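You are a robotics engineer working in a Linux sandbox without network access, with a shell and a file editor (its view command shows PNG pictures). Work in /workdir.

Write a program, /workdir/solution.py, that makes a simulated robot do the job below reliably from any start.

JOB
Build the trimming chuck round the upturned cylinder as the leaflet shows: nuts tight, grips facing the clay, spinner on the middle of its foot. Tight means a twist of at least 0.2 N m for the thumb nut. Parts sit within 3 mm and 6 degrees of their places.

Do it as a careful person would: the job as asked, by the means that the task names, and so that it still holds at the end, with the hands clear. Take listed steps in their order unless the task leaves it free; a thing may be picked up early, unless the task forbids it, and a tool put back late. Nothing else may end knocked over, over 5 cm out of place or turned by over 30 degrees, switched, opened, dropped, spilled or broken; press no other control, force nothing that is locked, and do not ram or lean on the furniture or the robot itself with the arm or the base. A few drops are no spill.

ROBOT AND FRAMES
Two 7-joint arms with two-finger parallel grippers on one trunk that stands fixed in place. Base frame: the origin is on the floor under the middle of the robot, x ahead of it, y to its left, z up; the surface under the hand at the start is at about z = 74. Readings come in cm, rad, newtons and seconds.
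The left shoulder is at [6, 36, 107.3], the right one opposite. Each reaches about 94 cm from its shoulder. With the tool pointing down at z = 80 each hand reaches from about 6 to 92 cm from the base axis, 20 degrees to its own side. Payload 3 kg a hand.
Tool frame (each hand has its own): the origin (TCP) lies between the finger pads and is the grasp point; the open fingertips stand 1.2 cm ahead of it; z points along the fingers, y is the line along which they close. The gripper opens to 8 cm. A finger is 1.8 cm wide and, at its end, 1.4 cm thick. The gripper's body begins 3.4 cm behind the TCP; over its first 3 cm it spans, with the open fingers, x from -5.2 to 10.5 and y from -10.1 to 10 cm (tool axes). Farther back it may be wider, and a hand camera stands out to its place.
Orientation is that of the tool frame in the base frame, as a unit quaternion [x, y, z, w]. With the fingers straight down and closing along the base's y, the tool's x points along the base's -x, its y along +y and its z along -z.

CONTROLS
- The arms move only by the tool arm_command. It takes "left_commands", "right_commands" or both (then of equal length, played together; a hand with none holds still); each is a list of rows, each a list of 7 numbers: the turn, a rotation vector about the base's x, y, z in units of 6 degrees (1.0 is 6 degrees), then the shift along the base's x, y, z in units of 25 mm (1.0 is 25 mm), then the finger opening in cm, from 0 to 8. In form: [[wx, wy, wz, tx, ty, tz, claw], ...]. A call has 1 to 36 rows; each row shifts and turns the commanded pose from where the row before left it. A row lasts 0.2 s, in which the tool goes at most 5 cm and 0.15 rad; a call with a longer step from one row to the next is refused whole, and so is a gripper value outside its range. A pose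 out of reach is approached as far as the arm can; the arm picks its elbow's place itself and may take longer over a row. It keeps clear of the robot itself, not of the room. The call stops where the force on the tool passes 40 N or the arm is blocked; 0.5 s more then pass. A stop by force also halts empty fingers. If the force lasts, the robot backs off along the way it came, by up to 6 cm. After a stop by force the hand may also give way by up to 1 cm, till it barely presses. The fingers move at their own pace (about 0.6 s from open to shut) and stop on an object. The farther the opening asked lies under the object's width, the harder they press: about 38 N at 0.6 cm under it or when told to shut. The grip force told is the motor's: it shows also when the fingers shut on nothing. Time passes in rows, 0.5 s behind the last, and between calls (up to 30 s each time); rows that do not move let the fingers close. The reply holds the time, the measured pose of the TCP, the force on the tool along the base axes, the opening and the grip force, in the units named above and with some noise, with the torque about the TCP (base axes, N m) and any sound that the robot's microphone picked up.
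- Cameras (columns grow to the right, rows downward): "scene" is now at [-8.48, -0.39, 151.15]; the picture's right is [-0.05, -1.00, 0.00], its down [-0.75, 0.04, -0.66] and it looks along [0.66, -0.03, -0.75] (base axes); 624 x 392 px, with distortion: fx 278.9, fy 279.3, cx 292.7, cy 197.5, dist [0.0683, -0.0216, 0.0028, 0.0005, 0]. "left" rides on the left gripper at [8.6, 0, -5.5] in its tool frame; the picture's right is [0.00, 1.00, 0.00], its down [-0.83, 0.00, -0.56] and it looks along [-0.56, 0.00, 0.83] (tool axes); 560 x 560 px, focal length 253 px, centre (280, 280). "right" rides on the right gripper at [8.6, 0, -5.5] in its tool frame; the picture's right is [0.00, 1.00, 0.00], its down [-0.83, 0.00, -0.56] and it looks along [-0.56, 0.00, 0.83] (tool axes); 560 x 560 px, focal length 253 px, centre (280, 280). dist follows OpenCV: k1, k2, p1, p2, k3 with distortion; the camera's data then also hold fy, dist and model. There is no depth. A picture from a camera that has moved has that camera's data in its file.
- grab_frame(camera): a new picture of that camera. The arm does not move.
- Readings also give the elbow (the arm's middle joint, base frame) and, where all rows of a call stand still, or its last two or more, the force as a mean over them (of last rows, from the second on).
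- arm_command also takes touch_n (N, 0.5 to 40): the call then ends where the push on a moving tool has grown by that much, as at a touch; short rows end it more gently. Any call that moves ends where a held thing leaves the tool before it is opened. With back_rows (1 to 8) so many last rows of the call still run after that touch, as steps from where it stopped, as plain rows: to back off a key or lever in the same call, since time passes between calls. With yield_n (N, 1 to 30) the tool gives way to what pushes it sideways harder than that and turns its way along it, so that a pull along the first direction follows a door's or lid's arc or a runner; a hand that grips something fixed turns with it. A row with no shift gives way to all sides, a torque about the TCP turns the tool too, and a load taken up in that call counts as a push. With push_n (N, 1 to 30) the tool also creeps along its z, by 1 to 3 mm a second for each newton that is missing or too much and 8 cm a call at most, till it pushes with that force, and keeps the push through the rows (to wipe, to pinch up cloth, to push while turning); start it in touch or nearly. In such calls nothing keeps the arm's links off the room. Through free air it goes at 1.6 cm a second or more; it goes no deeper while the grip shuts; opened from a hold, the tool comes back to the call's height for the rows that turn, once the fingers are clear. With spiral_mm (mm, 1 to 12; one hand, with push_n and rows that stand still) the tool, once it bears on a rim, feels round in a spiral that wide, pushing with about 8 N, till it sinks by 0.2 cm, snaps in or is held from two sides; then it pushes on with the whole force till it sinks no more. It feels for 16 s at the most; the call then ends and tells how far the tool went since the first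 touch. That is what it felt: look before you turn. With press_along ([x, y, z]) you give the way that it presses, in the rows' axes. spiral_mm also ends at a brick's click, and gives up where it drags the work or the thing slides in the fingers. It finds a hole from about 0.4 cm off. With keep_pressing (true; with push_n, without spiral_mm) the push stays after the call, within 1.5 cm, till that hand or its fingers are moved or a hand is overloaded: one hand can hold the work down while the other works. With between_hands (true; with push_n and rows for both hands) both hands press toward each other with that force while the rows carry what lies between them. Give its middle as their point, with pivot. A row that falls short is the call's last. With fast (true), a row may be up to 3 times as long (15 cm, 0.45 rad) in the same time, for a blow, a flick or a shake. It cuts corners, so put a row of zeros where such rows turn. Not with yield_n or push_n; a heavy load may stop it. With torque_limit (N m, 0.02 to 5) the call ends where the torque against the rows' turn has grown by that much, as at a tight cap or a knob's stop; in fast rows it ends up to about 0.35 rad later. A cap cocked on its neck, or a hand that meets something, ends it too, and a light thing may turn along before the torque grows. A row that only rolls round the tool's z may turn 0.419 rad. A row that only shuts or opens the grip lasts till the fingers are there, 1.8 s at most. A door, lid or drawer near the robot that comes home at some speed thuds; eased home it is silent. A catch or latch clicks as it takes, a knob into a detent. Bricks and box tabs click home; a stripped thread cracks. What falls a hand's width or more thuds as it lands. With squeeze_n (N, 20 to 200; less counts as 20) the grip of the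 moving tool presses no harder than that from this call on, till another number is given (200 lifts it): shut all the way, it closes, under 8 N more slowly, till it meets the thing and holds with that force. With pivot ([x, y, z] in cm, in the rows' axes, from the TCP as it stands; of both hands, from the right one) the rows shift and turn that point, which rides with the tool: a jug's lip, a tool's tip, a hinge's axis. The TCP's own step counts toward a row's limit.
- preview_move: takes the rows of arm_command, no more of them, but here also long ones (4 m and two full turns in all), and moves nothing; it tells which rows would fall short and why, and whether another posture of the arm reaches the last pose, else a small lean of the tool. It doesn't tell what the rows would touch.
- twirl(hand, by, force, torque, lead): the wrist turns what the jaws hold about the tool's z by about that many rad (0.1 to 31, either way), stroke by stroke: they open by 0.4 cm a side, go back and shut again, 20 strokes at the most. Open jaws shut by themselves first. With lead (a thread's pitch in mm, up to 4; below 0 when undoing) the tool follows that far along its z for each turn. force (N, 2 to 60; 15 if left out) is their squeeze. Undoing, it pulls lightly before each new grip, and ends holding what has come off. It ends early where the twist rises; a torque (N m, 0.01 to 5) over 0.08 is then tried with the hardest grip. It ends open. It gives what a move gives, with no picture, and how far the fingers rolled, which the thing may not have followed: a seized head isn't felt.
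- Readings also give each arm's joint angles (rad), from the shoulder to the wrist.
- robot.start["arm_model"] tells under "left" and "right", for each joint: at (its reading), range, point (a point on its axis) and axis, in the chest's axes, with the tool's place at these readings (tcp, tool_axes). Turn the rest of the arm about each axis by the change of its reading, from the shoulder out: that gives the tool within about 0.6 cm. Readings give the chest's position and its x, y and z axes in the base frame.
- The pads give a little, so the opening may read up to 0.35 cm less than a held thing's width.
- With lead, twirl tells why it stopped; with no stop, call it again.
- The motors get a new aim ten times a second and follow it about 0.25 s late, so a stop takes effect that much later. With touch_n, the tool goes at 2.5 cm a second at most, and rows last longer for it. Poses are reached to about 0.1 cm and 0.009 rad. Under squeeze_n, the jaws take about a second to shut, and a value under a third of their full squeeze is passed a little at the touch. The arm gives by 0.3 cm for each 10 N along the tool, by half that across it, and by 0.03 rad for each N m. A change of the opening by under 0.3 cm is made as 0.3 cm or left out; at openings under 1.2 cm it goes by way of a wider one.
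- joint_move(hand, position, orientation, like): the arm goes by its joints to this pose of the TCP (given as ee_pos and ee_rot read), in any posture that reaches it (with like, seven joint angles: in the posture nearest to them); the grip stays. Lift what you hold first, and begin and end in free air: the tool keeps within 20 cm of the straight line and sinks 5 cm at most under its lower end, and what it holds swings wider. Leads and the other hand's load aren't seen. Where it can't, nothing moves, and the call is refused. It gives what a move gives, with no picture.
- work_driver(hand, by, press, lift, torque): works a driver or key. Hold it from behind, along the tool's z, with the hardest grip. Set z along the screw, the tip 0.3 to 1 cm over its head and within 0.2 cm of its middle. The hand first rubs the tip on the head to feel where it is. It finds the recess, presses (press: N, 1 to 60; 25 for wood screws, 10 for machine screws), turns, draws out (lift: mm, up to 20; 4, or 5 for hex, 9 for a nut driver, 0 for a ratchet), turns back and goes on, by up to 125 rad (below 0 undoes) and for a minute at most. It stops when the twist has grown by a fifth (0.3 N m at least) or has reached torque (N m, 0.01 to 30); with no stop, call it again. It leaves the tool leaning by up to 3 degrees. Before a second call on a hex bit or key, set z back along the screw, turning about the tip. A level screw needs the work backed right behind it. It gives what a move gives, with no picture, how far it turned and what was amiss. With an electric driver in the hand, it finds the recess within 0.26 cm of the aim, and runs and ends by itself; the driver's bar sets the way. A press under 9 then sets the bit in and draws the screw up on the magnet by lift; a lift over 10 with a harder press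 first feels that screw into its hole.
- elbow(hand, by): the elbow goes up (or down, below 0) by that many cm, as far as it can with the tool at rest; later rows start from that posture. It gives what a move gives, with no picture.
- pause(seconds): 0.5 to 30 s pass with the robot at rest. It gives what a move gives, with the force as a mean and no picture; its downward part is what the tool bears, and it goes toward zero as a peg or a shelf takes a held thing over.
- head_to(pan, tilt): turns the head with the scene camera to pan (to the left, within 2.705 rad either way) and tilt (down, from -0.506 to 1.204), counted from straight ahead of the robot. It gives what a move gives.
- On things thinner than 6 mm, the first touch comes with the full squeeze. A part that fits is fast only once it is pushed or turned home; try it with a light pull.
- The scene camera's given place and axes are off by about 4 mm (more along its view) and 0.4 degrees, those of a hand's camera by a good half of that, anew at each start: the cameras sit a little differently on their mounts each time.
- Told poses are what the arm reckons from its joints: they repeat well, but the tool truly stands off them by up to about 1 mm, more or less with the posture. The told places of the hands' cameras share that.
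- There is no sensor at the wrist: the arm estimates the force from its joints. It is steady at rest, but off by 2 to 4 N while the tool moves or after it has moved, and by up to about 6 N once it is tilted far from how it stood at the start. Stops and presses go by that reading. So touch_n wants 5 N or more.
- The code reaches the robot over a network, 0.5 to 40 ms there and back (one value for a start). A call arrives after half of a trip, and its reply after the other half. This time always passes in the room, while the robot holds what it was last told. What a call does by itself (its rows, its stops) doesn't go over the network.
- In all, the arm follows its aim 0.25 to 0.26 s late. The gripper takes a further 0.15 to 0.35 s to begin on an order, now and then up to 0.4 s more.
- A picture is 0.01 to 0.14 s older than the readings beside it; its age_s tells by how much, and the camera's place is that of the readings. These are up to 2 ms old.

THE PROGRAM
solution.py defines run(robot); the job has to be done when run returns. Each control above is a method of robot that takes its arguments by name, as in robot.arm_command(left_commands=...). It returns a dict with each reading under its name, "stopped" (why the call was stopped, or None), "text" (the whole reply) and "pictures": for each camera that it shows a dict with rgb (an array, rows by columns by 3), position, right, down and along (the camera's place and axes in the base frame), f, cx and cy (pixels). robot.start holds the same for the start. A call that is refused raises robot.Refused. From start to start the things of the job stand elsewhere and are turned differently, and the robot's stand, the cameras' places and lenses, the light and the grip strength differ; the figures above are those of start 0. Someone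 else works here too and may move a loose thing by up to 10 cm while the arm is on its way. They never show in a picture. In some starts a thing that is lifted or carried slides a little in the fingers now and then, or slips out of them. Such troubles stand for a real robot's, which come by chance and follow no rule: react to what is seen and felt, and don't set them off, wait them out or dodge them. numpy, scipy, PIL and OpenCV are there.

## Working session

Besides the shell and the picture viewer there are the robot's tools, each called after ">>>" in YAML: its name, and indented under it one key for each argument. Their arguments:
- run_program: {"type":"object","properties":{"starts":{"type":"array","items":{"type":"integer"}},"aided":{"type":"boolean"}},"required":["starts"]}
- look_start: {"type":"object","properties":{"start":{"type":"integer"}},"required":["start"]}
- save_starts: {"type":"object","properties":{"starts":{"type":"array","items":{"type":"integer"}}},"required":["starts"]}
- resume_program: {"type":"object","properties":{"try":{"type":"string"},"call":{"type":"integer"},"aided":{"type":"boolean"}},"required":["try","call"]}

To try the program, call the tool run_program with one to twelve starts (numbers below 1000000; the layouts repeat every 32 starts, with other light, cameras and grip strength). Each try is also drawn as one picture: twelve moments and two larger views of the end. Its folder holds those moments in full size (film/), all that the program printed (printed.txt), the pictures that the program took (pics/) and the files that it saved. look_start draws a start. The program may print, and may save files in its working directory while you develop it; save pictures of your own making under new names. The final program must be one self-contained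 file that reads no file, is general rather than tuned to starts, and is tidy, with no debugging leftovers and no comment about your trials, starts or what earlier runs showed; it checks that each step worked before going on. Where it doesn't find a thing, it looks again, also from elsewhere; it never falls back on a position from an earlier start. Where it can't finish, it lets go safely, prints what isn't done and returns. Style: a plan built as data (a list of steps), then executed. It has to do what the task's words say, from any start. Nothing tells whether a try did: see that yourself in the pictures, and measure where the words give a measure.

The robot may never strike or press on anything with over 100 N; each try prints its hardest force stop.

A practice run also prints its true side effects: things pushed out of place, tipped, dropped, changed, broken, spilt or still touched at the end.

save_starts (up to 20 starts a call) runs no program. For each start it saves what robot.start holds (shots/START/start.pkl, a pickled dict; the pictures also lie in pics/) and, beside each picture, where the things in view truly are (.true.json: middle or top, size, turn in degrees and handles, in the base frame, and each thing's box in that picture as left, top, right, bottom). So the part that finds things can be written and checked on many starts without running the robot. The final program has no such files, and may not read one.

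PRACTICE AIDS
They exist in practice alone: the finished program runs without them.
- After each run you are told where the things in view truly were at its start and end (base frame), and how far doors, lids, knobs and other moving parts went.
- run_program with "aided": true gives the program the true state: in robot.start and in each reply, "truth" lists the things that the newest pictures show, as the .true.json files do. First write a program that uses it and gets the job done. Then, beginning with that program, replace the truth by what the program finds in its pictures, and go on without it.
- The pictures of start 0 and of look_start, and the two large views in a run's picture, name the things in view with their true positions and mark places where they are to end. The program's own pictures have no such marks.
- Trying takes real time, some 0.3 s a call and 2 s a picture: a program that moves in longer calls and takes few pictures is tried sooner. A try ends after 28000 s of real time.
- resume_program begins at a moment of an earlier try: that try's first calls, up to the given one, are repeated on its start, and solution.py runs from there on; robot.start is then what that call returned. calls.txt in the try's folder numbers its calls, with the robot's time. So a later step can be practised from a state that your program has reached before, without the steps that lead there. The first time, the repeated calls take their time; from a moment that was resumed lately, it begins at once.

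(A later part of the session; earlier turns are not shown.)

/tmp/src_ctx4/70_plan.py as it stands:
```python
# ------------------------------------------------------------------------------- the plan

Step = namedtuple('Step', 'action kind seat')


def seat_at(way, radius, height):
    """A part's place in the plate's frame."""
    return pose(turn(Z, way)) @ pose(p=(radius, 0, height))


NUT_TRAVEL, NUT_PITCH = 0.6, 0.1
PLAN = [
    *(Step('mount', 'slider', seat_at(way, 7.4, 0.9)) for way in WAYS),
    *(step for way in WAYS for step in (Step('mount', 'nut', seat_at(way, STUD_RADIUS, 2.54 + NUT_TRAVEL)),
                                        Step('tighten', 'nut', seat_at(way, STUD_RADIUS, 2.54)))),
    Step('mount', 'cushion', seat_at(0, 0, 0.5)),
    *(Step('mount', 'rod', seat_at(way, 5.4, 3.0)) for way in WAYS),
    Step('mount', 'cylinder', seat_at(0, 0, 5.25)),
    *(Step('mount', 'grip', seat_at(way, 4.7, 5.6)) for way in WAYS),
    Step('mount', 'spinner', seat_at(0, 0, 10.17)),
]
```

```bash
cd /workdir && cat src/50_arm.py src/70_plan.py src/90_dev.py; cat lg.sh z4.py
```

```text
# ------------------------------------------------------------------------------- the arms

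def lean(T):
    return np.degrees(np.arccos(np.clip(-T[..., 2, 2], -1, 1)))


def backed(T, by):
    return shifted(T, -by * T[..., :3, 2])


def raised(T, by):
    return shifted(T, by * Z)


def skin_of(solids, step):
    return np.vstack([solid.surface(step)[:, :3] for solid in solids])


BODY_SKIN = np.vstack([skin_of(BODY[:1], 1.5), skin_of(BODY[1:], 0.6)])
FINGER_SKIN = skin_of(FINGER, 0.4)
PARKED_HAND = box((-6, 10.5), (-10.5, 10.5), (-35, 31), berth=(2, 6))

# spare is the reach that is left, roll counts from the middle of the last joint's range, bend lies
# between the tool and the line from the shoulder, and swivel tips the plane of the two from upright.
Posture = namedtuple('Posture', 'wrist spare roll bend swivel')


class Arm:
    """One arm with its gripper and camera."""

    def __init__(self, robot, name):
        self.robot, self.name = robot, name
        self.side = 1 if name == 'left' else -1
        self.shoulder = np.array([6, 36 * self.side, 107.3])
        self.parking = pose(DOWN, (37, 42, 105) if name == 'left' else (56, -35, 104))
        self.camera, self.bias = Camera(), np.zeros(3)
        self.opening, self.load, self.load_width = 8, None, 0

    def read(self, reply):
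        self.tool = pose(Rotation.from_quat(reply[self.name + '_ee_rot']).as_matrix(),
                         reply[self.name + '_ee_pos'] + self.bias)
        self.width = reply[self.name + '_gripper_width']
        self.force, self.elbow = (np.array(reply[self.name + key]) for key in ('_wrist_force', '_elbow'))

    def look(self):
        view = View(self.robot.grab_frame(camera=self.name)['pictures'][self.name], self.camera, self.width)
        self.bias = self.bias + view.tool[:3, 3] - self.tool[:3, 3]
        self.tool = view.tool
        return view

    def posture(self, T):
        """How the arm stands in some tool poses."""
        along = T[..., :3, 2]
        flange = T[..., :3, 3] - 20.7 * along
        line = unit(flange - self.shoulder)
        out = unit(line - along * dot(line, along)[..., None])
        aside = unit(np.cross(Z, line))
        wrist = flange - 8.8 * out
        roll = np.degrees(np.arctan2(dot(out, T[..., :3, 1]), dot(out, T[..., :3, 0])))
        return Posture(wrist, 71.9 - norm(wrist - self.shoulder), wrap(roll + 180 + 45 * self.side),
                       angle(line, along), np.degrees(np.arctan2(dot(along, aside), dot(along, np.cross(aside, line)))))

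    def leeway(self, T):
        """How far the arm is from each of its limits: 0 at the limit, 1 or more at ease."""
        _, spare, roll, bend, swivel = self.posture(T)
        return np.stack([(spare - 0.2) / 2.3, (155 - np.abs(roll)) / 55, (bend - 22) / 28, 1 - (swivel / 60) ** 2], -1)

    def strain(self, T):
        """A cost for coming near the arm's limits; infinite beyond them."""
        leeway = self.leeway(T)
        return np.where(leeway.min(-1) > 0, ramp(leeway, 1, 0) @ [1, 0.6, 1, 2.25], np.inf)

    def hand(self, tools, opening, load):
        """Balls (x, y, z, radius) that cover the hand, the wrist and a load in some tool poses."""
        finger = FINGER_SKIN + opening / 2 * Y
        groups = [(finger, 0), (finger * [-1, -1, 1], 0), (BODY_SKIN, 0.15)]
        if load:
            groups.append((apply(load.T, load.kind.shape.skin), 0))
        return np.vstack([np.c_[self.posture(np.array(tools)).wrist, np.full(len(tools), 6)]] + [
            np.c_[apply(T, points), np.full(len(points), radius)] for T in tools for points, radius in groups])

    def glide(self, A, B, step=4.0, degrees=7.0):
        """Poses from A to B, one for each row, that turn the way round which the wrist allows."""
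        def split(T):
            tip = align(-Z, T[:3, 2])
            return rotvec(tip), bearing(-(tip.T @ T[:3, 0])), self.posture(T).roll + bearing(T[:3, 3] - self.shoulder)

        (tip_a, yaw_a, wound_a), (tip_b, yaw_b, wound_b) = split(A), split(B)
        swing = wound_b - wound_a + wrap(yaw_b - yaw_a - wound_b + wound_a)
        count = int(max(apart(A, B)[0] / step, np.hypot(swing, norm(tip_b - tip_a)) / degrees)) + 1
        share = np.arange(1, count + 1) / count
        R = spin(tip_a + np.outer(share, tip_b - tip_a)) @ turn(Z, yaw_a + share * swing) @ DOWN
        return list(pose(R, A[:3, 3] + np.outer(share, B[:3, 3] - A[:3, 3])))

    def play(self, poses, **options):
        """Go through the poses, one a row.  Returns why the arm stopped early, or None."""
        poses = [self.tool] + list(poses)
        rows = [[*rotvec(B[:3, :3] @ A[:3, :3].T) / 6, *(B[:3, 3] - A[:3, 3]) / 2.5, self.opening]
                for A, B in zip(poses, poses[1:] + poses[-1:])]
        for k in range(0, len(rows), 36):
            reply = self.robot.arm_command(**{self.name + '_commands': np.array(rows[k:k + 36]).tolist()}, **options)
            self.read(reply)
            if reply['stopped']:
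                return reply['stopped']
        return None

    def follow(self, poses, **options):
        """Go through the poses in free air."""
        stopped = self.play(poses, **options)
        if stopped or not close(self.tool, poses[-1], 1.5, 6):
            raise Trouble(f'the {self.name} arm did not get there: {stopped or "it fell short"}')

    def go(self, T, step=2.0, **options):
        self.follow(self.glide(self.tool, T, step), **options)

    def settle(self, T):
        """Take out what is left of a miss."""
        for _ in range(2):
            if not close(self.tool, T, 0.025, 0.3):
                self.go(T, 0.5)

    def feel(self, T, newtons, step=0.2):
        """Go toward a pose till the hand meets something."""
        return self.play(self.glide(self.tool, T, step), touch_n=newtons)

    def straddle(self, T, opening, start):
        """Bring the open fingers round a thing, straight from a pose near it."""
        self.opening = opening
        self.go(start)
        self.settle(start)
        if self.feel(T, 8, 0.5):
            raise Trouble(f'the {self.name} fingers met something')
        self.settle(T)

    def set_fingers(self, opening, **options):
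        self.opening = float(np.clip(opening, 0, 8))
        self.play([self.tool], **options)

# ------------------------------------------------------------------------------- the plan

# A step is the method of Job with that name, and its arguments.
Step = namedtuple('Step', 'name action arguments')
NUT_TRAVEL, NUT_PITCH = 0.6, 0.1


def seat_at(way, radius, height):
    """A part's place in the plate's frame."""
    return pose(turn(Z, way)) @ pose(p=(radius, 0, height))


def mount_step(name, way, radius, height):
    return Step(f'mount a {name}', 'mount', (KINDS[name], seat_at(way, radius, height)))


PLAN = [
    Step('find the parts', 'survey', ()),
    Step('have the plate within reach', 'draw_plate', ()),
    *(mount_step('slider', way, 7.4, 0.9) for way in WAYS),
    *(step for way in WAYS for step in (mount_step('nut', way, STUD_RADIUS, 2.54 + NUT_TRAVEL),
                                        Step('tighten a nut', 'tighten', (seat_at(way, STUD_RADIUS, 2.54),)))),
    mount_step('cushion', 0, 0, 0.5),
    *(mount_step('rod', way, 5.4, 3.0) for way in WAYS),
    mount_step('cylinder', 0, 0, 5.25),
    *(mount_step('grip', way, 4.7, 5.6) for way in WAYS),
    mount_step('spinner', 0, 0, 10.17),
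]

# ---- development only
import pickle, time, traceback, sys
np.set_printoptions(precision=2, suppress=True, linewidth=200)
_LOG = open('log.txt', 'w'); _STATE = {'truth': [], 't': 0, 'calls': 0, 'pics': 0, 't0': time.time()}
def note(*words, T=None):
    extra = ''
    if T is not None and _STATE['truth']:
        t = min(_STATE['truth'], key=lambda t: norm(T[:3, 3] - t['centre']))
        extra = f"| true {t['name'].split()[-1]} err {T[:3, 3] - t['centre']} yaw {bearing(T[:, 0]):.0f}/{t['yaw']} tilt {angle(T[:3, 2], Z):.0f}/{t['tilt']}"
    elif T is not None:
        extra = f"| at {T[:3, 3]} yaw {bearing(T[:, 0]):.0f} tilt {angle(T[:3, 2], Z):.0f}"
    print(f"[{_STATE['t']:.0f}s c{_STATE['calls']} p{_STATE['pics']}]", *[np.round(w, 2) if isinstance(w, float) else w for w in words], extra, file=_LOG, flush=True)
class _Spy:
    def __init__(self, robot): self._r = robot; self.Refused = robot.Refused; self.start = robot.start
    def __getattr__(self, name):
        def call(**kw):
            _STATE['calls'] += 1
            r = getattr(self._r, name)(**kw)
            _STATE['t'] = r.get('t', _STATE['t'])
            if name == 'grab_frame':
                _STATE['pics'] += 1; _STATE['truth'] = r.get('truth') or []
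                h = kw['camera']; pickle.dump(dict(n=_STATE['pics'], cam=h, pic=r['pictures'][h], truth=r.get('truth'), width=_STATE.get(h)), _PICS); _PICS.flush()
            for h in ('left', 'right'):
                if h + '_gripper_width' in r: _STATE[h] = r[h + '_gripper_width']
                if h + '_elbow' in r: _STATE['elbow'] = min(_STATE.get('elbow', 0), r[h + '_elbow'][1])
            for k in r:
                if 'sound' in k or 'heard' in k: note('SOUND', k, r[k])
            if r.get('stopped') and 'as much as was asked' not in r['stopped']: note('STOP', r['stopped'])
            return r
        return call
_PICS = open('pics.pkl', 'wb')
_run, _carry, _print = run, Job.carry_out, print
def _carry_out(self, step):
    note('=====', step.name, step.arguments and round(bearing(step.arguments[-1][:, 0])))
    pickle.dump(dict(world=self.world, mounts=[(a.camera, a.bias) for a in self.arms]), open(f"state{_STATE['calls']}.pkl", 'wb')) if False else None
    _carry(self, step)
Job.carry_out = _carry_out
def print(*a, **k):
    _print(*a, **k)
    if 'file' not in k: note('!!!', *a)
def run(robot):
    try: _run(_Spy(robot))
    except Exception: print(traceback.format_exc()[-1200:])
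    print(f"t {_STATE['t']:.0f} calls {_STATE['calls']} pics {_STATE['pics']} real {time.time() - _STATE['t0']:.0f} cpu {time.process_time():.0f} elbow {_STATE['elbow']}")
#!/bin/bash
# lg.sh run pattern_from [n]
grep -v ' stroke ' runs/$1/log.txt | sed 's/; the commanded pose is now the measured one//; s/| true //; s/  */ /g; s/\[ /[/g' | awk -v p="$2" -v n=${3:-40} 'index($0,p){f=1} f&&c++<n' | cut -c1-170
import glob,re,numpy as np
for f in sorted(glob.glob('runs/02[0-9]_*/log.txt')):
    L=open(f).read().split('\n'); step=''
    for i,l in enumerate(L):
        if '=====' in l: step=l.split('=====')[1].split()[-2]
        if '] load [' in l:
            v=re.findall(r'\[([^\]]*)\]',l); g,d,r=[np.array(x.split(),float) for x in v[1:4]]
            if np.abs(d).max()>0.1 or np.abs(r).max()>3:
                t=[x for x in L[i+1:i+6] if '] touch' in x]
                print(f[5:-8],step,v[0].split()[-1],g,d,r.round(),'touch',t[0].split()[4] if t else None,l.split('|')[1][:50] if 'true' in l else '')
```

```bash
cd /workdir && cat src/60_planner.py
```

```text
# ------------------------------------------------------------------- choosing grasps and ways

# A Move takes a part with the tool at pick and lets it go with the tool at place: on its seat
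# if it is final, else on a free spot of the table.  held is the part's pose in the tool frame.
Move = namedtuple('Move', 'cost part arm pick opening width held place final')
Holds = namedtuple('Holds', 'tool held width opening exact cost')
PITCHES = span(56, 8)
NUT_OPENING = 3.5
EASY_REACH, PLATE_LEEWAY = 81.5, (3.9, 20)


def holds_on(part):
    """All the ways to close the fingers on a part.  A part that is taken askew turns into line with them."""
    kind, rows = part.kind, []
    for jaw, T, sign in itertools.product(kind.jaws, part.T @ kind.turns, (1, -1)):
        axis = sign * T[:3, :3] @ jaw.axis
        if abs(axis[2]) > 0.55:
            continue
        lines = [axis] + [unit(axis * [1, 1, 0])] * int(abs(axis[2]) > 0.15)
        if len(kind.turns) < 24 and jaw.width < 3:
            lines += [turn(Z, twist) @ lines[-1] for twist in span(30, 10) if 0 < abs(twist) * len(kind.turns) <= 180]
        pitch, depth, play = lattice(PITCHES, jaw.depths, (0.9, 0.45)).T
        rise = 1.2 * np.cos(np.radians(pitch)) + 0.9 * np.abs(np.sin(np.radians(pitch))) - depth
        for line, (rank, centre) in itertools.product(lines, enumerate(apply(T, jaw.centres))):
            up, askew = unit(Z - line * line[2]), angle(axis, line)
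            tool = pose(np.c_[np.cross(up, line), line, -up] @ turn(Y, pitch), centre + np.outer(rise, up))
            lined_up = pose(align(axis, line), centre) @ shifted(part.T, -centre)
            cost = (lean(tool) / 22) ** 2 + 1.5 * (jaw.depths[0] - depth) + 0.9 - play + 0.2 * rank + askew / 8
            rows.append(np.c_[tool.reshape(-1, 16), (inverse(tool) @ lined_up).reshape(-1, 16), 0 * cost + jaw.width,
                              np.minimum(jaw.width + 2 * play + askew / 15, 8), 0 * cost + (jaw.exact and askew < 1), cost])
    rows = np.vstack(rows)
    rows = rows[np.unique((rows[:, np.r_[:16, 32:34]] * 50).round(), axis=0, return_index=True)[1]]
    return Holds(rows[:, :16].reshape(-1, 4, 4), rows[:, 16:32].reshape(-1, 4, 4), *rows[:, 32:].T)


def approach(tool):
    return np.array([tool, backed(tool, 2), backed(tool, 5), raised(tool, 2)])


def cheapest(costs, surcharge, tries=2500):
    """The index and sum of the least cost plus surcharge, which is dear to compute; (None, inf) if none."""
    best, least = None, np.inf
    for flat in np.argsort(costs, axis=None)[:tries]:
        index = np.unravel_index(flat, costs.shape)
        if costs[index] + (0 if best is None else 0.3) >= least:
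            break
        total = costs[index] + surcharge(*index)
        if total < least:
            best, least = index, total
    return best, least


class Planner:
    """Chooses poses and ways that the arms can reach and that keep them clear of everything."""

    def __init__(self, world, arms):
        self.world, self.arms = world, arms
        self.shunned, self.detours = [], 0

    def gaps(self, arm, tools, opening, solids, load=None):
        """The hand's distance from each solid that it comes near in these poses, and that solid's berth."""
        balls = arm.hand(tools, opening, load)
        balls = balls[np.argsort(balls[:, 2] - balls[:, 3])]
        bottoms = balls[:, 2] - balls[:, 3]
        for solid in solids + [PARKED_HAND.at(other.parking) for other in self.arms if other is not arm]:
            low = balls[:np.searchsorted(bottoms, solid.corners[:, 2].max() + solid.berth[1])]
            low = low[norm(low[:, :3] - solid.centre) < solid.radius + solid.berth[1] + low[:, 3]]
            if len(low):
                yield (solid.distance(low[:, :3]) - low[:, 3]).min(), solid.berth

    def crowding(self, arm, tools, opening, solids, load=None):
        """A cost for how near the hand comes to the solids in these poses; infinite if too near."""
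        if not np.isfinite(arm.strain(np.array(tools))).all():
            return np.inf
        cost = 0.0
        for gap, (least, wished) in self.gaps(arm, tools, opening, solids, load):
            if gap < least:
                return np.inf
            cost += 1.5 * ramp(gap, wished, least) ** 2
        return cost

    def effort(self, arm, tools):
        """A cost for taking up tool poses: strain, the way there, and bad luck with them before."""
        distance, degrees = apart(tools, arm.tool)
        return (arm.strain(tools) + 0.4 * ramp(distance, 0, 60) + 0.4 * ramp(degrees, 0, 180)
                + sum(1.5 * close(tools, T, 6.5, 20) for T in self.shunned))

    def pick_checker(self, arm, part, holds):
        """A function that tells the crowding of a hold, on the way to it and while the fingers close.

        A hold that has failed three times is ruled out.
        """
        solids, others = self.world.obstacles(), self.world.obstacles(part)

        @functools.cache
        def check(k):
            if sum(close(holds.tool[k], T, 1.5, 20) for T in self.shunned) > 2:
                return np.inf
            cost = self.crowding(arm, approach(holds.tool[k]), holds.opening[k], solids)
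            return cost if cost == np.inf else cost + 0.2 * self.crowding(arm, [holds.tool[k]], holds.width[k], others)
        return check

    def placing(self, arm, part, held, tool, width):
        """The crowding where a part is set down from above and let go."""
        solids = self.world.obstacles(part) + [
            solid.at(tool @ held) for solid in part.kind.shape.solids]
        return self.crowding(arm, [raised(tool, h) for h in (0, 1.5, 4)], width + 0.8, solids)

    def mounting(self, part, seat):
        """The best move that takes a part straight to a seat, or None."""
        holds, moves = holds_on(part), []
        goals = raised(self.world.plate @ seat, part.kind.gap) @ part.kind.turns
        places = goals @ inverse(holds.held)[:, None]
        for arm in self.arms:
            picking, known = self.pick_checker(arm, part, holds), {}

            def surcharge(k, j):
                key = (places[k, j] * 20).round().astype(int).tobytes()
                if key not in known and picking(k) < np.inf:
                    known[key] = self.placing(arm, part, holds.held[k], places[k, j], holds.width[k])
                return picking(k) + known.get(key, np.inf)

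            costs = (np.where(holds.exact, holds.cost, np.inf) + self.effort(arm, holds.tool))[:, None] + (
                self.effort(arm, places) + (lean(places) / 12) ** 2)
            index, cost = cheapest(costs, surcharge, 20000)
            if index:
                k = index[0]
                moves.append(Move(cost, part, arm, holds.tool[k], holds.opening[k], holds.width[k], holds.held[k],
                                  places[index], True))
        return min(moves, key=first, default=None)

    def pinching(self, arm, part, before):
        """A hold on a part across the one with the tool at before, as (tool pose, opening), or None."""
        holds = holds_on(part)
        across = holds.exact * (np.abs(holds.tool[:, :3, 1] @ before[:3, 1]) < 0.3)
        index, _ = cheapest(np.where(across, holds.cost + self.effort(arm, holds.tool), np.inf),
                            self.pick_checker(arm, part, holds))
        return index and (holds.tool[index], holds.opening[index])

    def free_spots(self, part):
        """The clearest spots on the table before the plate, where both arms reach."""
        spots = lattice(np.arange(40, 54, 2), np.arange(-16, 28, 2), [TABLE + 0.5])
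        room = np.min([solid.distance(spots) for solid in self.world.obstacles(part) if solid is not TABLE_TOP], 0)
        values = np.minimum(room, 11) - 0.1 * np.abs(spots[:, 1] - 4) + 10
        return [spot - 0.5 * Z for spot in itertools.islice(peaks(np.where(room > 4, values, 0), spots, 8, 0), 3)]

    def release_costs(self, kind, held):
        """For each hold and each pitch of the tool: what it costs to let the part go like that."""
        pitches = span(60, 3)
        ups = (DOWN @ turn(Y, pitches))[:, 2] @ held[..., :3, :3]
        tilts = np.degrees(np.arccos(np.clip([(ups @ twins.T).max(-1) for twins in kind.ups], -1, 1)))
        turns_left = np.array([angle(rest[2], Z) / 90 for rest in kind.rests])[tilts.argmin(0)]
        tilt = tilts.min(0)
        cost = 20 * turns_left + 2 * (tilt / kind.settle) ** 2 + (pitches / 30) ** 2
        return pitches, np.where(tilt < kind.settle, cost, np.inf), turns_left

    def setting_down(self, arm, part, held, width):
        """The best tool pose to set a held part down on the table, as (cost, pose)."""
        pitches, costs, _ = self.release_costs(part.kind, held)
        spots = self.free_spots(part)
        choices = lattice(range(len(pitches)), range(0, 360, 30), range(len(spots)), (0.05, 0.4, 0.8))
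        pitch, spot, drop = choices[:, 0].astype(int), choices[:, 2].astype(int), choices[:, 3]
        if not spots:
            return np.inf, None
        R = turn(Z, choices[:, 1]) @ DOWN @ turn(Y, pitches[pitch]) @ held[:3, :3]
        height = -(R[:, 2] @ part.kind.shape.corners.T).min(1)
        tools = pose(R, np.array(spots)[spot] + np.outer(height + drop, Z)) @ inverse(held)
        costs = np.minimum(costs, 60 + (pitches / 30) ** 2)[pitch] + self.effort(arm, tools) + 0.3 * spot + 3 * drop
        index, cost = cheapest(costs, lambda k: self.placing(arm, part, held, tools[k], width), 400)
        return cost, index and tools[index]

    def staging(self, part):
        """The best move that takes a part to a free spot, as near upright as one move can, or None."""
        holds, moves = holds_on(part), []
        least = self.release_costs(part.kind, holds.held)[1].min(1)
        for arm in self.arms:
            picking, known, places = self.pick_checker(arm, part, holds), {}, {}

            def surcharge(k):
                if picking(k) == np.inf:
                    return np.inf
                key = (inverse(holds.held[k])[2] * 20).round().astype(int).tobytes()
                if key not in known:
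                    known[key] = self.setting_down(arm, part, holds.held[k], holds.width[k])[0]
                return picking(k) + max(known[key] - least[k] - 1, 0)

            index, cost = cheapest(holds.cost + least + self.effort(arm, holds.tool), surcharge)
            if index:
                k = index[0]
                moves.append(Move(cost + 5 - 0.8 * least[k], part, arm, holds.tool[k], holds.opening[k], holds.width[k], holds.held[k],
                                  None, False))
        return min(moves, key=first, default=None)

    def dragging(self, part):
        """How to press one fingertip on a low part and draw it into the open: (arm, opening, tool, shift), or None."""
        arm, solids = min(self.arms, key=lambda arm: norm(arm.shoulder - part.middle)), self.world.obstacles(part)
        corners = apply(part.T, part.kind.shape.corners)
        top = np.r_[part.middle[:2], corners[:, 2].max()]
        yaw, roll, pitch, side = lattice(range(0, 360, 5), span(14, 7), span(56, 4), (-1, 0, 1)).T
        R = turn(Z, yaw) @ turn(X, roll) @ DOWN @ turn(Y, pitch)
        tips = np.c_[-0.9 * np.sign(pitch), 4.7 * side - np.where(side, 0.65, 1.3) * np.sign(roll), 1.2 + 0 * side]
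        tools, openings = pose(R, top - (R @ tips[..., None])[..., 0]), 8 * np.abs(side)
        costs = self.effort(arm, tools) + (roll / 7) ** 2 + (pitch / 40) ** 2
        crowding = functools.cache(lambda k: self.crowding(arm, approach(tools[k]), openings[k], solids))

        def hardship(point):
            return (max(norm(point - arm.shoulder) - 84, 0) - min(self.world.leaflet.distance(point), 14)
                    - min([solid.distance(point) for solid in self.world.screens(part)] + [6]))

        shifts = [length * turn(Z, way)[:, 0] for length in (4.5, 2.5) for way in range(0, 360, 20)]
        for shift in sorted(shifts, key=lambda shift: hardship(top + shift)) if np.ptp(corners[:, 2]) < 3.5 else ():
            steps = np.outer((0.33, 0.67, 1), shift)
            swept = (corners + 0.2 * Z + steps[:, None]).reshape(-1, 3)
            if hardship(top + shift) < hardship(top) - 1 and min(solid.distance(swept).min() for solid in solids) > 0.1:
                index, _ = cheapest(costs, lambda k: crowding(k) + (
                    crowding(k) < np.inf and self.crowding(arm, shifted(tools[k], steps), openings[k], solids)))
                if index:
                    return arm, openings[index], tools[index], shift
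        return None

    def remoteness(self, plate):
        """How far the farthest stud is from the shoulder that is nearer to it."""
        return np.min([norm((apply(plate, STUDS) - arm.shoulder)[:, :2]) for arm in self.arms], 0).max()

    def towing(self, origin):
        """How to draw the plate nearer by a stud, which it trails: (arm, tool, shift, the plate's new pose), or None."""
        plate, solids, options = self.world.plate, self.world.obstacles(), []
        for stud, heading, length in itertools.product(STUDS @ plate[:3, :3].T, range(120, 241, 10), np.arange(2, 7, 0.5)):
            shift = length * turn(Z, heading)[:, 0]
            twist = np.cross(stud, shift) / (STUD_RADIUS ** 2 + (2 / 3 * PLATE_RADIUS) ** 2)
            moved = pose(spin(np.degrees(twist)) @ plate[:3, :3], plate[:3, 3] + shift - np.cross(twist, stud))
            room = min(board.distance(apply(moved, DISC.corners)).min() for board in self.world.boards)
            if close(moved, origin, *PLATE_LEEWAY) and room > 0.6 and self.remoteness(moved) < self.remoteness(plate) - 1:
                for arm, side in itertools.product(self.arms, (90, -90)):
                    tool = pose(turn(Z, heading + side) @ DOWN, plate[:3, 3] + stud + 2.1 * Z)
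                    cost = max(self.remoteness(moved), EASY_REACH - 2) + 0.1 * length + 0.3 * self.effort(arm, tool)
                    options.append((cost, arm, tool, shift, moved))
        for _, arm, tool, shift, moved in sorted(options, key=first):
            if self.crowding(arm, [tool, raised(tool, 3), shifted(tool, shift + STUD_HEIGHT * Z)], 3, solids) < np.inf:
                return arm, tool, shift, moved
        return None

    def next_move(self, parts, seat):
        """The best move for one of the parts.  Detours by the table grow dearer as they add up."""
        direct = min(filter(None, (self.mounting(part, seat) for part in parts)), key=first, default=None)
        if direct and direct.cost < 6:
            return direct
        moves = [move._replace(cost=move.cost + 4 * self.detours * move.part.upright)
                 for move in map(self.staging, parts) if move]
        return min(moves + [direct] * bool(direct), key=first, default=None)

    def lookout(self, arm, point, distance, without=(), avoid=()):
        """A tool pose, unlike those to avoid, from which the camera sees a point, as (cost, pose)."""
        axis = np.cross(unit((point - arm.shoulder) * [1, 1, 0]), Z)
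        yaw, tip, back = lattice(range(0, 360, 20), (0, 15, 30, 45), (0, 4, 9)).T
        tools = backed(pose(turn(axis, tip) @ turn(Z, yaw) @ DOWN, point), distance + back[:, None])
        costs = (self.effort(arm, tools) + (tip / 22) ** 2 + 0.15 * back
                 + sum(4 * ramp(apart(tools, T)[1], 75, 20) for T in avoid))
        screens, solids, around = self.world.screens(*without), self.world.obstacles(), point + circle(1.2, 0.3, 8)

        def surcharge(k):
            eye = (tools[k] @ CAMERA_MOUNT)[:3, 3]
            hidden = np.any([solid.hides(eye, around) for solid in screens], 0).mean()
            return 5 * hidden + 2 * self.crowding(arm, [tools[k], raised(tools[k], 2)], 8, solids)

        index, cost = cheapest(costs, surcharge)
        return cost, index and tools[index]

    def route(self, arm, goal):
        """Poses, one for each row, that take the tool to a goal clear of everything."""
        start, solids = arm.tool, self.world.obstacles()
        opening = arm.width if arm.load else max(arm.width, arm.opening)
        hang = 1.2 if arm.load is None else arm.load.kind.shape.radius + norm(arm.load.T[:3, 3])

        def over(T, height, farthest=200):
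            return pose(T[:3, :3], [min(T[0, 3], farthest), T[1, 3], max(T[2, 3], height)])

        ways = [[]] * int(close(start, goal, 7, 45))
        for height, farthest in itertools.product(np.array([0, 4, 9]) + 86 + hang, (200, 70, 55)):
            ways.append([over(start, height), over(start, height, farthest), over(goal, height, farthest), over(goal, height)])
        ways += [[over(backed(start, 8), 90 + hang, farthest), over(backed(goal, 8), 90 + hang, farthest)] for farthest in (200, 55)]
        best, least = None, np.inf
        for rank, via in enumerate(ways):
            if 0.3 * rank >= least:
                break
            poses = [start]
            for T in via + [goal]:
                if not close(poses[-1], T, 0.01, 0.1):
                    poses += arm.glide(poses[-1], T)
            inner = [T for T in poses[1:-1] if not close(T, start, 1, 3)]
            cost = 0.3 * rank + (self.crowding(arm, inner, opening, solids, arm.load) if inner else 0)
            if cost < least:
                best, least = poses[1:] or [goal], cost
        if best is None:
            raise Trouble(f'no clear way for the {arm.name} arm')
        return best

    def strokes(self, nut, degrees):
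        """The best way to turn a nut, as (cost, arm, first tool pose in the nut's frame, stroke), or None."""
        solids, options = self.world.obstacles(), [(np.inf, None)]
        for pitch, arm in itertools.product(sorted(span(32, 4), key=abs), self.arms):
            if (pitch / 12) ** 2 > min(options, key=first)[0]:
                break
            holds = pose(turn(Z, -12.0 * np.arange(30)) @ DOWN @ turn(Y, pitch), 0.95 * Z)
            tools = nut @ holds
            costs = arm.strain(tools) + [self.crowding(arm, [T, raised(T, 3)], NUT_OPENING, solids) for T in tools]
            for start, steps in itertools.product(range(0, 30, 3), range(2, 16)):
                worst = costs[np.arange(start, start + steps + 1) % 30].max()
                options.append((worst + (pitch / 12) ** 2 + degrees / steps / 120 + self.effort(arm, tools[start]),
                                arm, holds[start], 12 * steps))
        best = min(options, key=first)
        return best if best[1] else None
```

```bash
cd /workdir && cat src/30_vision.py
```

```text
# --------------------------------------------------------------------------------- vision

def ramp(value, low, high):
    return np.clip((value - low) / (high - low), 0, 1)


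# Colour classes from a = log(red / green), b = log(blue / green) and log brightness, all
# counted from the grey of the table.
COLOURS = {
    'blue': lambda a, b, light: ramp(b - a, 0.25, 0.55),
    'red': lambda a, b, light: ramp(a + 0.2 * np.minimum(b + 0.3, 0), 0.35, 0.6),
    'yellow': lambda a, b, light: ramp(-b - 1.5 * a, 0.1, 0.25) * ramp(-b, 0.05, 0.2),
    'wood': lambda a, b, light: ramp(-b, 0.14, 0.22) * ramp(-b, 0.6, 0.45) * ramp(a, 0.5, 0.35),
    'clay': lambda a, b, light: ramp(a - b, 0.07, 0.13) * ramp(a - b, 0.46, 0.36),
    'black': lambda a, b, light: ramp(light, -0.18, -0.4) * ramp(b - 0.25 * np.minimum(light + 0.7, 0), -0.02, 0.04)
    * ramp(np.abs(b - a), 0.35, 0.22),
    'steel': lambda a, b, light: ramp(np.abs(a - b), 0.35, 0.2) * ramp(light, -0.8, -0.55),
    'purple': lambda a, b, light: ramp(np.minimum(a, b), 0.15, 0.3),
    None: lambda a, b, light: 0 * a,
}


class Camera:
    """What is learnt about a hand camera: its colour cast and how it truly sits on its mount."""

    def __init__(self):
        self.mount = np.eye(4)
        self.casts = []


class View:
    """One picture of a hand camera, with the pose of the tool that took it."""

    def __init__(self, picture, camera, width):
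        axes = np.c_[picture['right'], picture['down'], picture['along']]
        self.told = pose(Rotation.from_matrix(axes).as_matrix(), picture['position'])
        self.tool = self.told @ inverse(CAMERA_MOUNT)
        self.camera = camera
        self.f, self.middle = picture['f'], np.array([picture['cx'], picture['cy']]) - 0.5
        self.rgb = cv2.GaussianBlur(picture['rgb'].astype(np.float32), (0, 0), 0.6)
        self.hand = [s.at(self.tool) for s in finger_solids(width) + [PALM]]
        self.maps = {}
        camera.casts.append(np.median(self.chroma()[:330:4, ::4, :2], (0, 1)))

    @property
    def frame(self):
        return self.told @ self.camera.mount

    @property
    def eye(self):
        return self.frame[:3, 3]

    def chroma(self):
        log = np.log(cv2.GaussianBlur(self.rgb, (0, 0), 0.5) + 4)
        light = log[..., 1] - np.median(log[:330:4, ::4, 1])
        return np.dstack([log[..., 0] - log[..., 1], log[..., 2] - log[..., 1], light])

    def colour(self, name):
        if name not in self.maps:
            a, b, light = np.moveaxis(self.chroma(), 2, 0)
            cast = np.median(self.camera.casts[:6], 0)
            self.maps[name] = COLOURS[name](a - cast[0], b - cast[1], light).astype(np.float32)
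        return self.maps[name]

    def edges(self, spread):
        """Edge strength in eight directions, spread over so many pixels."""
        if spread not in self.maps:
            log = np.log(cv2.GaussianBlur(self.rgb, (0, 0), 0.7) + 20)
            gx, gy = (cv2.Sobel(log, cv2.CV_32F, *order, scale=1 / 8) for order in ((1, 0), (0, 1)))
            xx, xy, yy = (gx * gx).mean(2), (gx * gy).mean(2), (gy * gy).mean(2)
            size, way = np.sqrt(xx + yy), np.arctan2(2 * xy, xx - yy)
            strength = size ** 2 / (size ** 2 + 0.025 ** 2)
            disc = cv2.getStructuringElement(cv2.MORPH_ELLIPSE, (2 * spread + 1,) * 2)
            self.maps[spread] = np.array([
                cv2.dilate((255 * strength * ramp(np.cos(way - k * np.pi / 4), 0.5, 0.9)).astype(np.uint8), disc)
                for k in range(8)])
        return self.maps[spread]

    def project(self, points):
        local = apply(inverse(self.frame), points)
        depth = np.maximum(local[..., 2], 0.01)
        return local[..., :2] / depth[..., None] * self.f + self.middle, depth

    def inside(self, pixels):
        return ((pixels > 4) & (pixels < 2 * self.middle - 4)).all(-1)

    def sees(self, points, screens=()):
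        """Which points lie in the picture with neither the hand nor a screen before them."""
        seen, eye = self.inside(self.project(points)[0]), self.eye
        rays = unit(points - eye)
        solids = self.hand + list(screens)
        offsets = np.array([solid.centre for solid in solids]) - eye
        radii = np.array([solid.radius for solid in solids])
        square_tangents = (offsets ** 2).sum(1) - radii ** 2
        grazed = offsets @ rays.T > np.where(square_tangents > 0, np.sqrt(np.abs(square_tangents)), -1e9)[:, None]
        for k in np.flatnonzero(grazed.any(1)):
            some = seen & grazed[k]
            seen[some] = ~solids[k].hides(eye, points[some] - 0.12 * rays[some], 0.03)
        return seen

    def sample(self, image, pixels):
        pixels = np.clip(pixels, -9, 2000).astype(np.float32)
        return cv2.remap(image, pixels, None, cv2.INTER_LINEAR, borderMode=cv2.BORDER_REPLICATE)


Trace = namedtuple('Trace', 'points pixels normal pull sort outline weight')


def trace(shape, T, view, screens=()):
    """The edge points that a shape in pose T shows in a view.

    normal points across the edge in the picture; pull is the shift along it per cm of motion.
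    """
    eye, points = view.eye, apply(T, shape.rim)
    along, one, two, out = np.moveaxis(shape.vectors @ T[:3, :3].T, 1, 0)
    ray = unit(eye - points)
    facing = np.sort([(one * ray).sum(1), (two * ray).sum(1)], 0)
    outline = (facing[0] <= 0) & (facing[1] > 0) & (shape.sort <= CREASE)
    keep = outline | (shape.sort == CREASE) & (facing[0] > 0.1) | (shape.sort > CREASE) & (facing[0] > 0.25)
    plane = np.cross(ray, along)
    visible_length = shape.length * norm(plane)
    if shape.colour == 'steel':
        outline, end = keep & (np.maximum(one[:, 2], two[:, 2]) > 0.7), np.abs(shape.vectors[:, 0, 2]) < 0.5
        out = np.where(outline[:, None], np.where(one[:, 2:] > two[:, 2:], two, one), out)
        near = dot(out, ray) > 0.3
        points -= CHAMFER * np.where(near[:, None], one + two - out, out) * (outline & end)[:, None]
        visible_length *= np.where(outline, np.where(end, 1 - 0.4 * near, 0.4), 0.2)
    plane = unit(plane) * np.sign((plane * out).sum(1))[:, None]
    keep[keep] = view.sees(points[keep], screens) if keep.any() else False
    if len(shape.solids) > 1:
        for solid in shape.at(T):
            keep[keep] = ~solid.hides(eye, points[keep] + 0.03 * (ray + plane)[keep], -0.01)
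            some = keep & outline
            outline[some] = ~solid.hides(eye, points[some] + 0.1 * plane[some] - 30 * ray[some], -0.01)
    pixels, depth = view.project(points[keep])
    across = (plane[keep] @ view.frame[:3, :3])[:, :2]
    pull = plane[keep] * (view.f / depth / np.maximum(norm(across), 0.1))[:, None]
    weight = np.minimum(visible_length[keep] * view.f / depth / 5, 1)
    return Trace(points[keep], pixels, unit(across), pull, shape.sort[keep], outline[keep], weight)


def measure(shape, view, edge, reach):
    """Offset in pixels of the likeliest edge within reach of each traced point, and how clear it is."""
    steps = span(reach + 2, 0.5)
    across = edge.pixels[:, None] + steps[:, None] * edge.normal[:, None]
    along = edge.normal[:, None, ::-1] * [1, -1]
    strip = sum(view.sample(view.rgb, across + k * along) for k in (-1.2, 0, 1.2)) / 3
    strip /= strip.mean((1, 2), keepdims=True) + 20
    slope = strip[:, 5:-3] - strip[:, 3:-5]
    size = np.sqrt((slope ** 2).mean(2))
    grey = strip.mean(2)
    line = edge.sort == LINE
    size[line] = np.maximum((grey[:, :-8] + grey[:, 8:]) / 2 - grey[:, 4:-4], 0)[line]
    trust = np.ones_like(size)
    hole = edge.sort == HOLE
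    trust[hole] = np.where(slope.mean(2) > 0, 1, 0.25)[hole]
    if shape.colour not in (None, 'steel', 'black'):
        tint = view.sample(view.colour(shape.colour), across)
        inner, outer = tint[:, :-8], tint[:, 8:]
        trust[edge.outline] = (0.3 + 0.4 * inner + 0.3 * np.maximum(inner - outer, 0))[edge.outline]
    steps = steps[4:-4]
    peak = np.zeros(size.shape, bool)
    peak[:, 1:-1] = (size[:, 1:-1] >= size[:, :-2]) & (size[:, 1:-1] > size[:, 2:])
    merit = peak * trust * size / (size + 0.06) * np.exp(-(steps / reach) ** 2)
    rows, best = np.arange(len(size)), merit.argmax(1).clip(1, len(steps) - 2)
    before, top, after = (size[rows, best + k] for k in (-1, 0, 1))
    offset = steps[best] + 0.25 * np.clip((before - after) / (before - 2 * top + after - 1e-9), -1, 1)
    return offset, peak[rows, best] * trust[rows, best] * top ** 2 / (top ** 2 + 0.02 ** 2)


def sightings(shape, T, views, screens, slack):
    """Per view: the traced edges, their measured offsets and their weights in a fit."""
    for view in views:
        edge = trace(shape, T, view, screens)
        if len(edge.points) > 5:
            reach = np.clip(slack * np.median(norm(edge.pull)), 2, 14)
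            offset, clear = measure(shape, view, edge, reach)
            yield view, edge, offset, edge.weight * clear, reach


FREE = (1, 1, 1, 15, 15, 15)
LEVEL = (1, 1, 0.02, 0.2, 0.2, 15)


def fit(shape, T, views, screens=(), sigma=FREE, axes=np.eye(3), slack=0.5):
    """Refine a pose.  sigma says how far it may be off along and about the given axes."""
    start, change = T, np.zeros(7)
    prior = np.diag(1 / np.r_[sigma, 0.25] ** 2)
    for share in (1, 1, 0.7, 0.5, 0.3, 0.15, 0, 0):
        rows = []
        for _, edge, offset, weight, reach in sightings(shape, T, views, screens, share * slack):
            lever = np.cross(edge.points - T[:3, 3], edge.pull) * np.radians(1)
            rows.append(np.c_[edge.pull @ axes, lever @ axes, edge.outline, offset - change[6] * edge.outline,
                              weight, np.full(len(offset), reach)])
        if not rows:
            break
        J, offset, weight, reach = np.split(np.vstack(rows), [7, 8, 9], 1)
        step = np.zeros(7)
        for tolerance in (0.6, 0.4, 0.25):
            robust = weight / (1 + ((offset - J @ step[:, None]) / (tolerance * reach)) ** 2) ** 2 / (0.4 * reach) ** 2
            step = np.linalg.solve(J.T @ (robust * J) + prior, (J.T @ (robust * offset))[:, 0] - prior @ change)
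        change += step
        T = pose(spin(axes @ change[3:6]) @ start[:3, :3], start[:3, 3] + axes @ change[:3])
    return T


def match(shape, T, views, screens=()):
    """How well the pictures bear out a pose: about 1 if they do, 0 or less if not; None if unseen."""
    gain = outline = tint = tinted = 0.0
    stains = []
    for view, edge, offset, weight, _ in sightings(shape, T, views, screens, 0):
        doubt = np.where(edge.outline | (edge.sort > CREASE), 0.35, 0.15)
        gain += (weight * np.exp(-(offset / 1.1) ** 2) - doubt * edge.weight).sum()
        outline += edge.weight[edge.outline | (edge.sort == LINE)].sum()
        skin, normals = apply(T, shape.skin), shape.normals @ T[:3, :3].T
        shown = (dot(normals, unit(view.eye - skin)) > 0.2) & ((normals[:, 2] > 0.5) | (shape.colour != 'steel'))
        shown[shown] = view.sees(skin[shown], screens)
        if shown.any():
            pixels = view.project(skin[shown])[0][:, None]
            coloured = view.sample(view.colour(shape.colour), pixels)
            glare = view.sample(view.rgb, pixels).max(-1) > 248
            tint += np.maximum(coloured, glare).mean() * weight.sum()
            tinted += weight.sum()
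            stains += list(coloured[shape.bare[shown], 0])
    if outline < 4:
        return None
    lacking = max(0, 0.7 - tint / (tinted + 1e-6)) if shape.colour else 0
    return gain / outline - lacking - 0.5 * ramp(np.mean(stains or 0), 0.6, 0.9)


def sweep(shape, R, centres, views, screens=(), slack=0.2):
    """A quick, rough match for one orientation at many places near each other."""
    middle = centres.mean(0)
    total, count = np.zeros(len(centres)), 3.0
    for view in views:
        edge = trace(shape, pose(R, middle), view, screens)
        if len(edge.points) < 6:
            continue
        some = np.random.default_rng(0).permutation(len(edge.points))[:90]
        edge = Trace(*(field[some] for field in edge))
        spread = int(np.clip(round(slack * np.median(norm(edge.pull))), 1, 4))
        pixels = view.project(centres[:, None] - middle + edge.points)[0]
        column, row = np.moveaxis(pixels.round().astype(int).clip(0, len(view.rgb) - 1), 2, 0)
        way = np.round(np.arctan2(edge.normal[:, 1], edge.normal[:, 0]) / (np.pi / 8)).astype(int) % 8
        value = view.edges(spread)[way, row, column] / 255
        if shape.colour not in (None, 'steel'):
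            inner, outer = (view.sample(view.colour(shape.colour), pixels + side * (spread + 1) * edge.normal)
                            for side in (-1, 1))
            value += edge.outline * (inner - 0.7 * outer)
        total += (value - 0.3) @ edge.weight
        count += edge.weight[edge.outline].sum()
    return total / count


def colour_map(colour, points, views, screens=()):
    """How much each point is of a colour, over all views that show it; nearer views count more."""
    total, count = np.zeros(len(points)), np.full(len(points), 1e-9)
    for view in views:
        pixels, depth = view.project(points)
        column, row = pixels.round().astype(int).clip(0, len(view.rgb) - 1).T
        weight = view.sees(points, screens) / norm(points - view.eye) ** 4
        total += weight * view.colour(colour)[row, column]
        count += weight
    return total / count


def calibrate(camera, plate, views):
    """Find how a camera sits on its mount, from views of the plate's rings.  Returns the plate's pose."""
    change = np.zeros(10)
    prior = np.diag(1 / np.array([0.3, 0.3, 0.3, 0.3, 0.3, 0.3, 1, 1, 0.06, 1]) ** 2)
    camera.mount, start = np.eye(4), plate
    for slack in (0.5, 0.5, 0.4, 0.3, 0.2, 0.1, 0, 0):
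        rows = []
        for view, edge, offset, weight, reach in sightings(RINGS, plate, views, PLATE.at(plate)[1:], slack):
            R = view.frame[:3, :3]
            lever = np.cross(edge.points - view.eye, edge.pull) * np.radians(1)
            yaw = np.cross(edge.points - plate[:3, 3], edge.pull) @ Z * np.radians(1)
            rows.append(np.c_[-edge.pull @ R, -lever @ R, edge.pull, yaw, offset, weight, np.full(len(offset), reach)])
        J, offset, weight, reach = np.split(np.vstack(rows), [10, 11, 12], 1)
        step = np.zeros(10)
        for tolerance in (0.8, 0.4, 0.25):
            robust = weight / (1 + ((offset - J @ step[:, None]) / (tolerance * reach)) ** 2) ** 2 / (0.6 * reach) ** 2
            step = np.linalg.solve(J.T @ (robust * J) + prior, (J.T @ (robust * offset))[:, 0] - prior @ change)
        change += step
        camera.mount, plate = pose(spin(change[3:6]), change[:3]), shifted(start, change[6:9]) @ pose(turn(Z, change[9]))
    return plate
```

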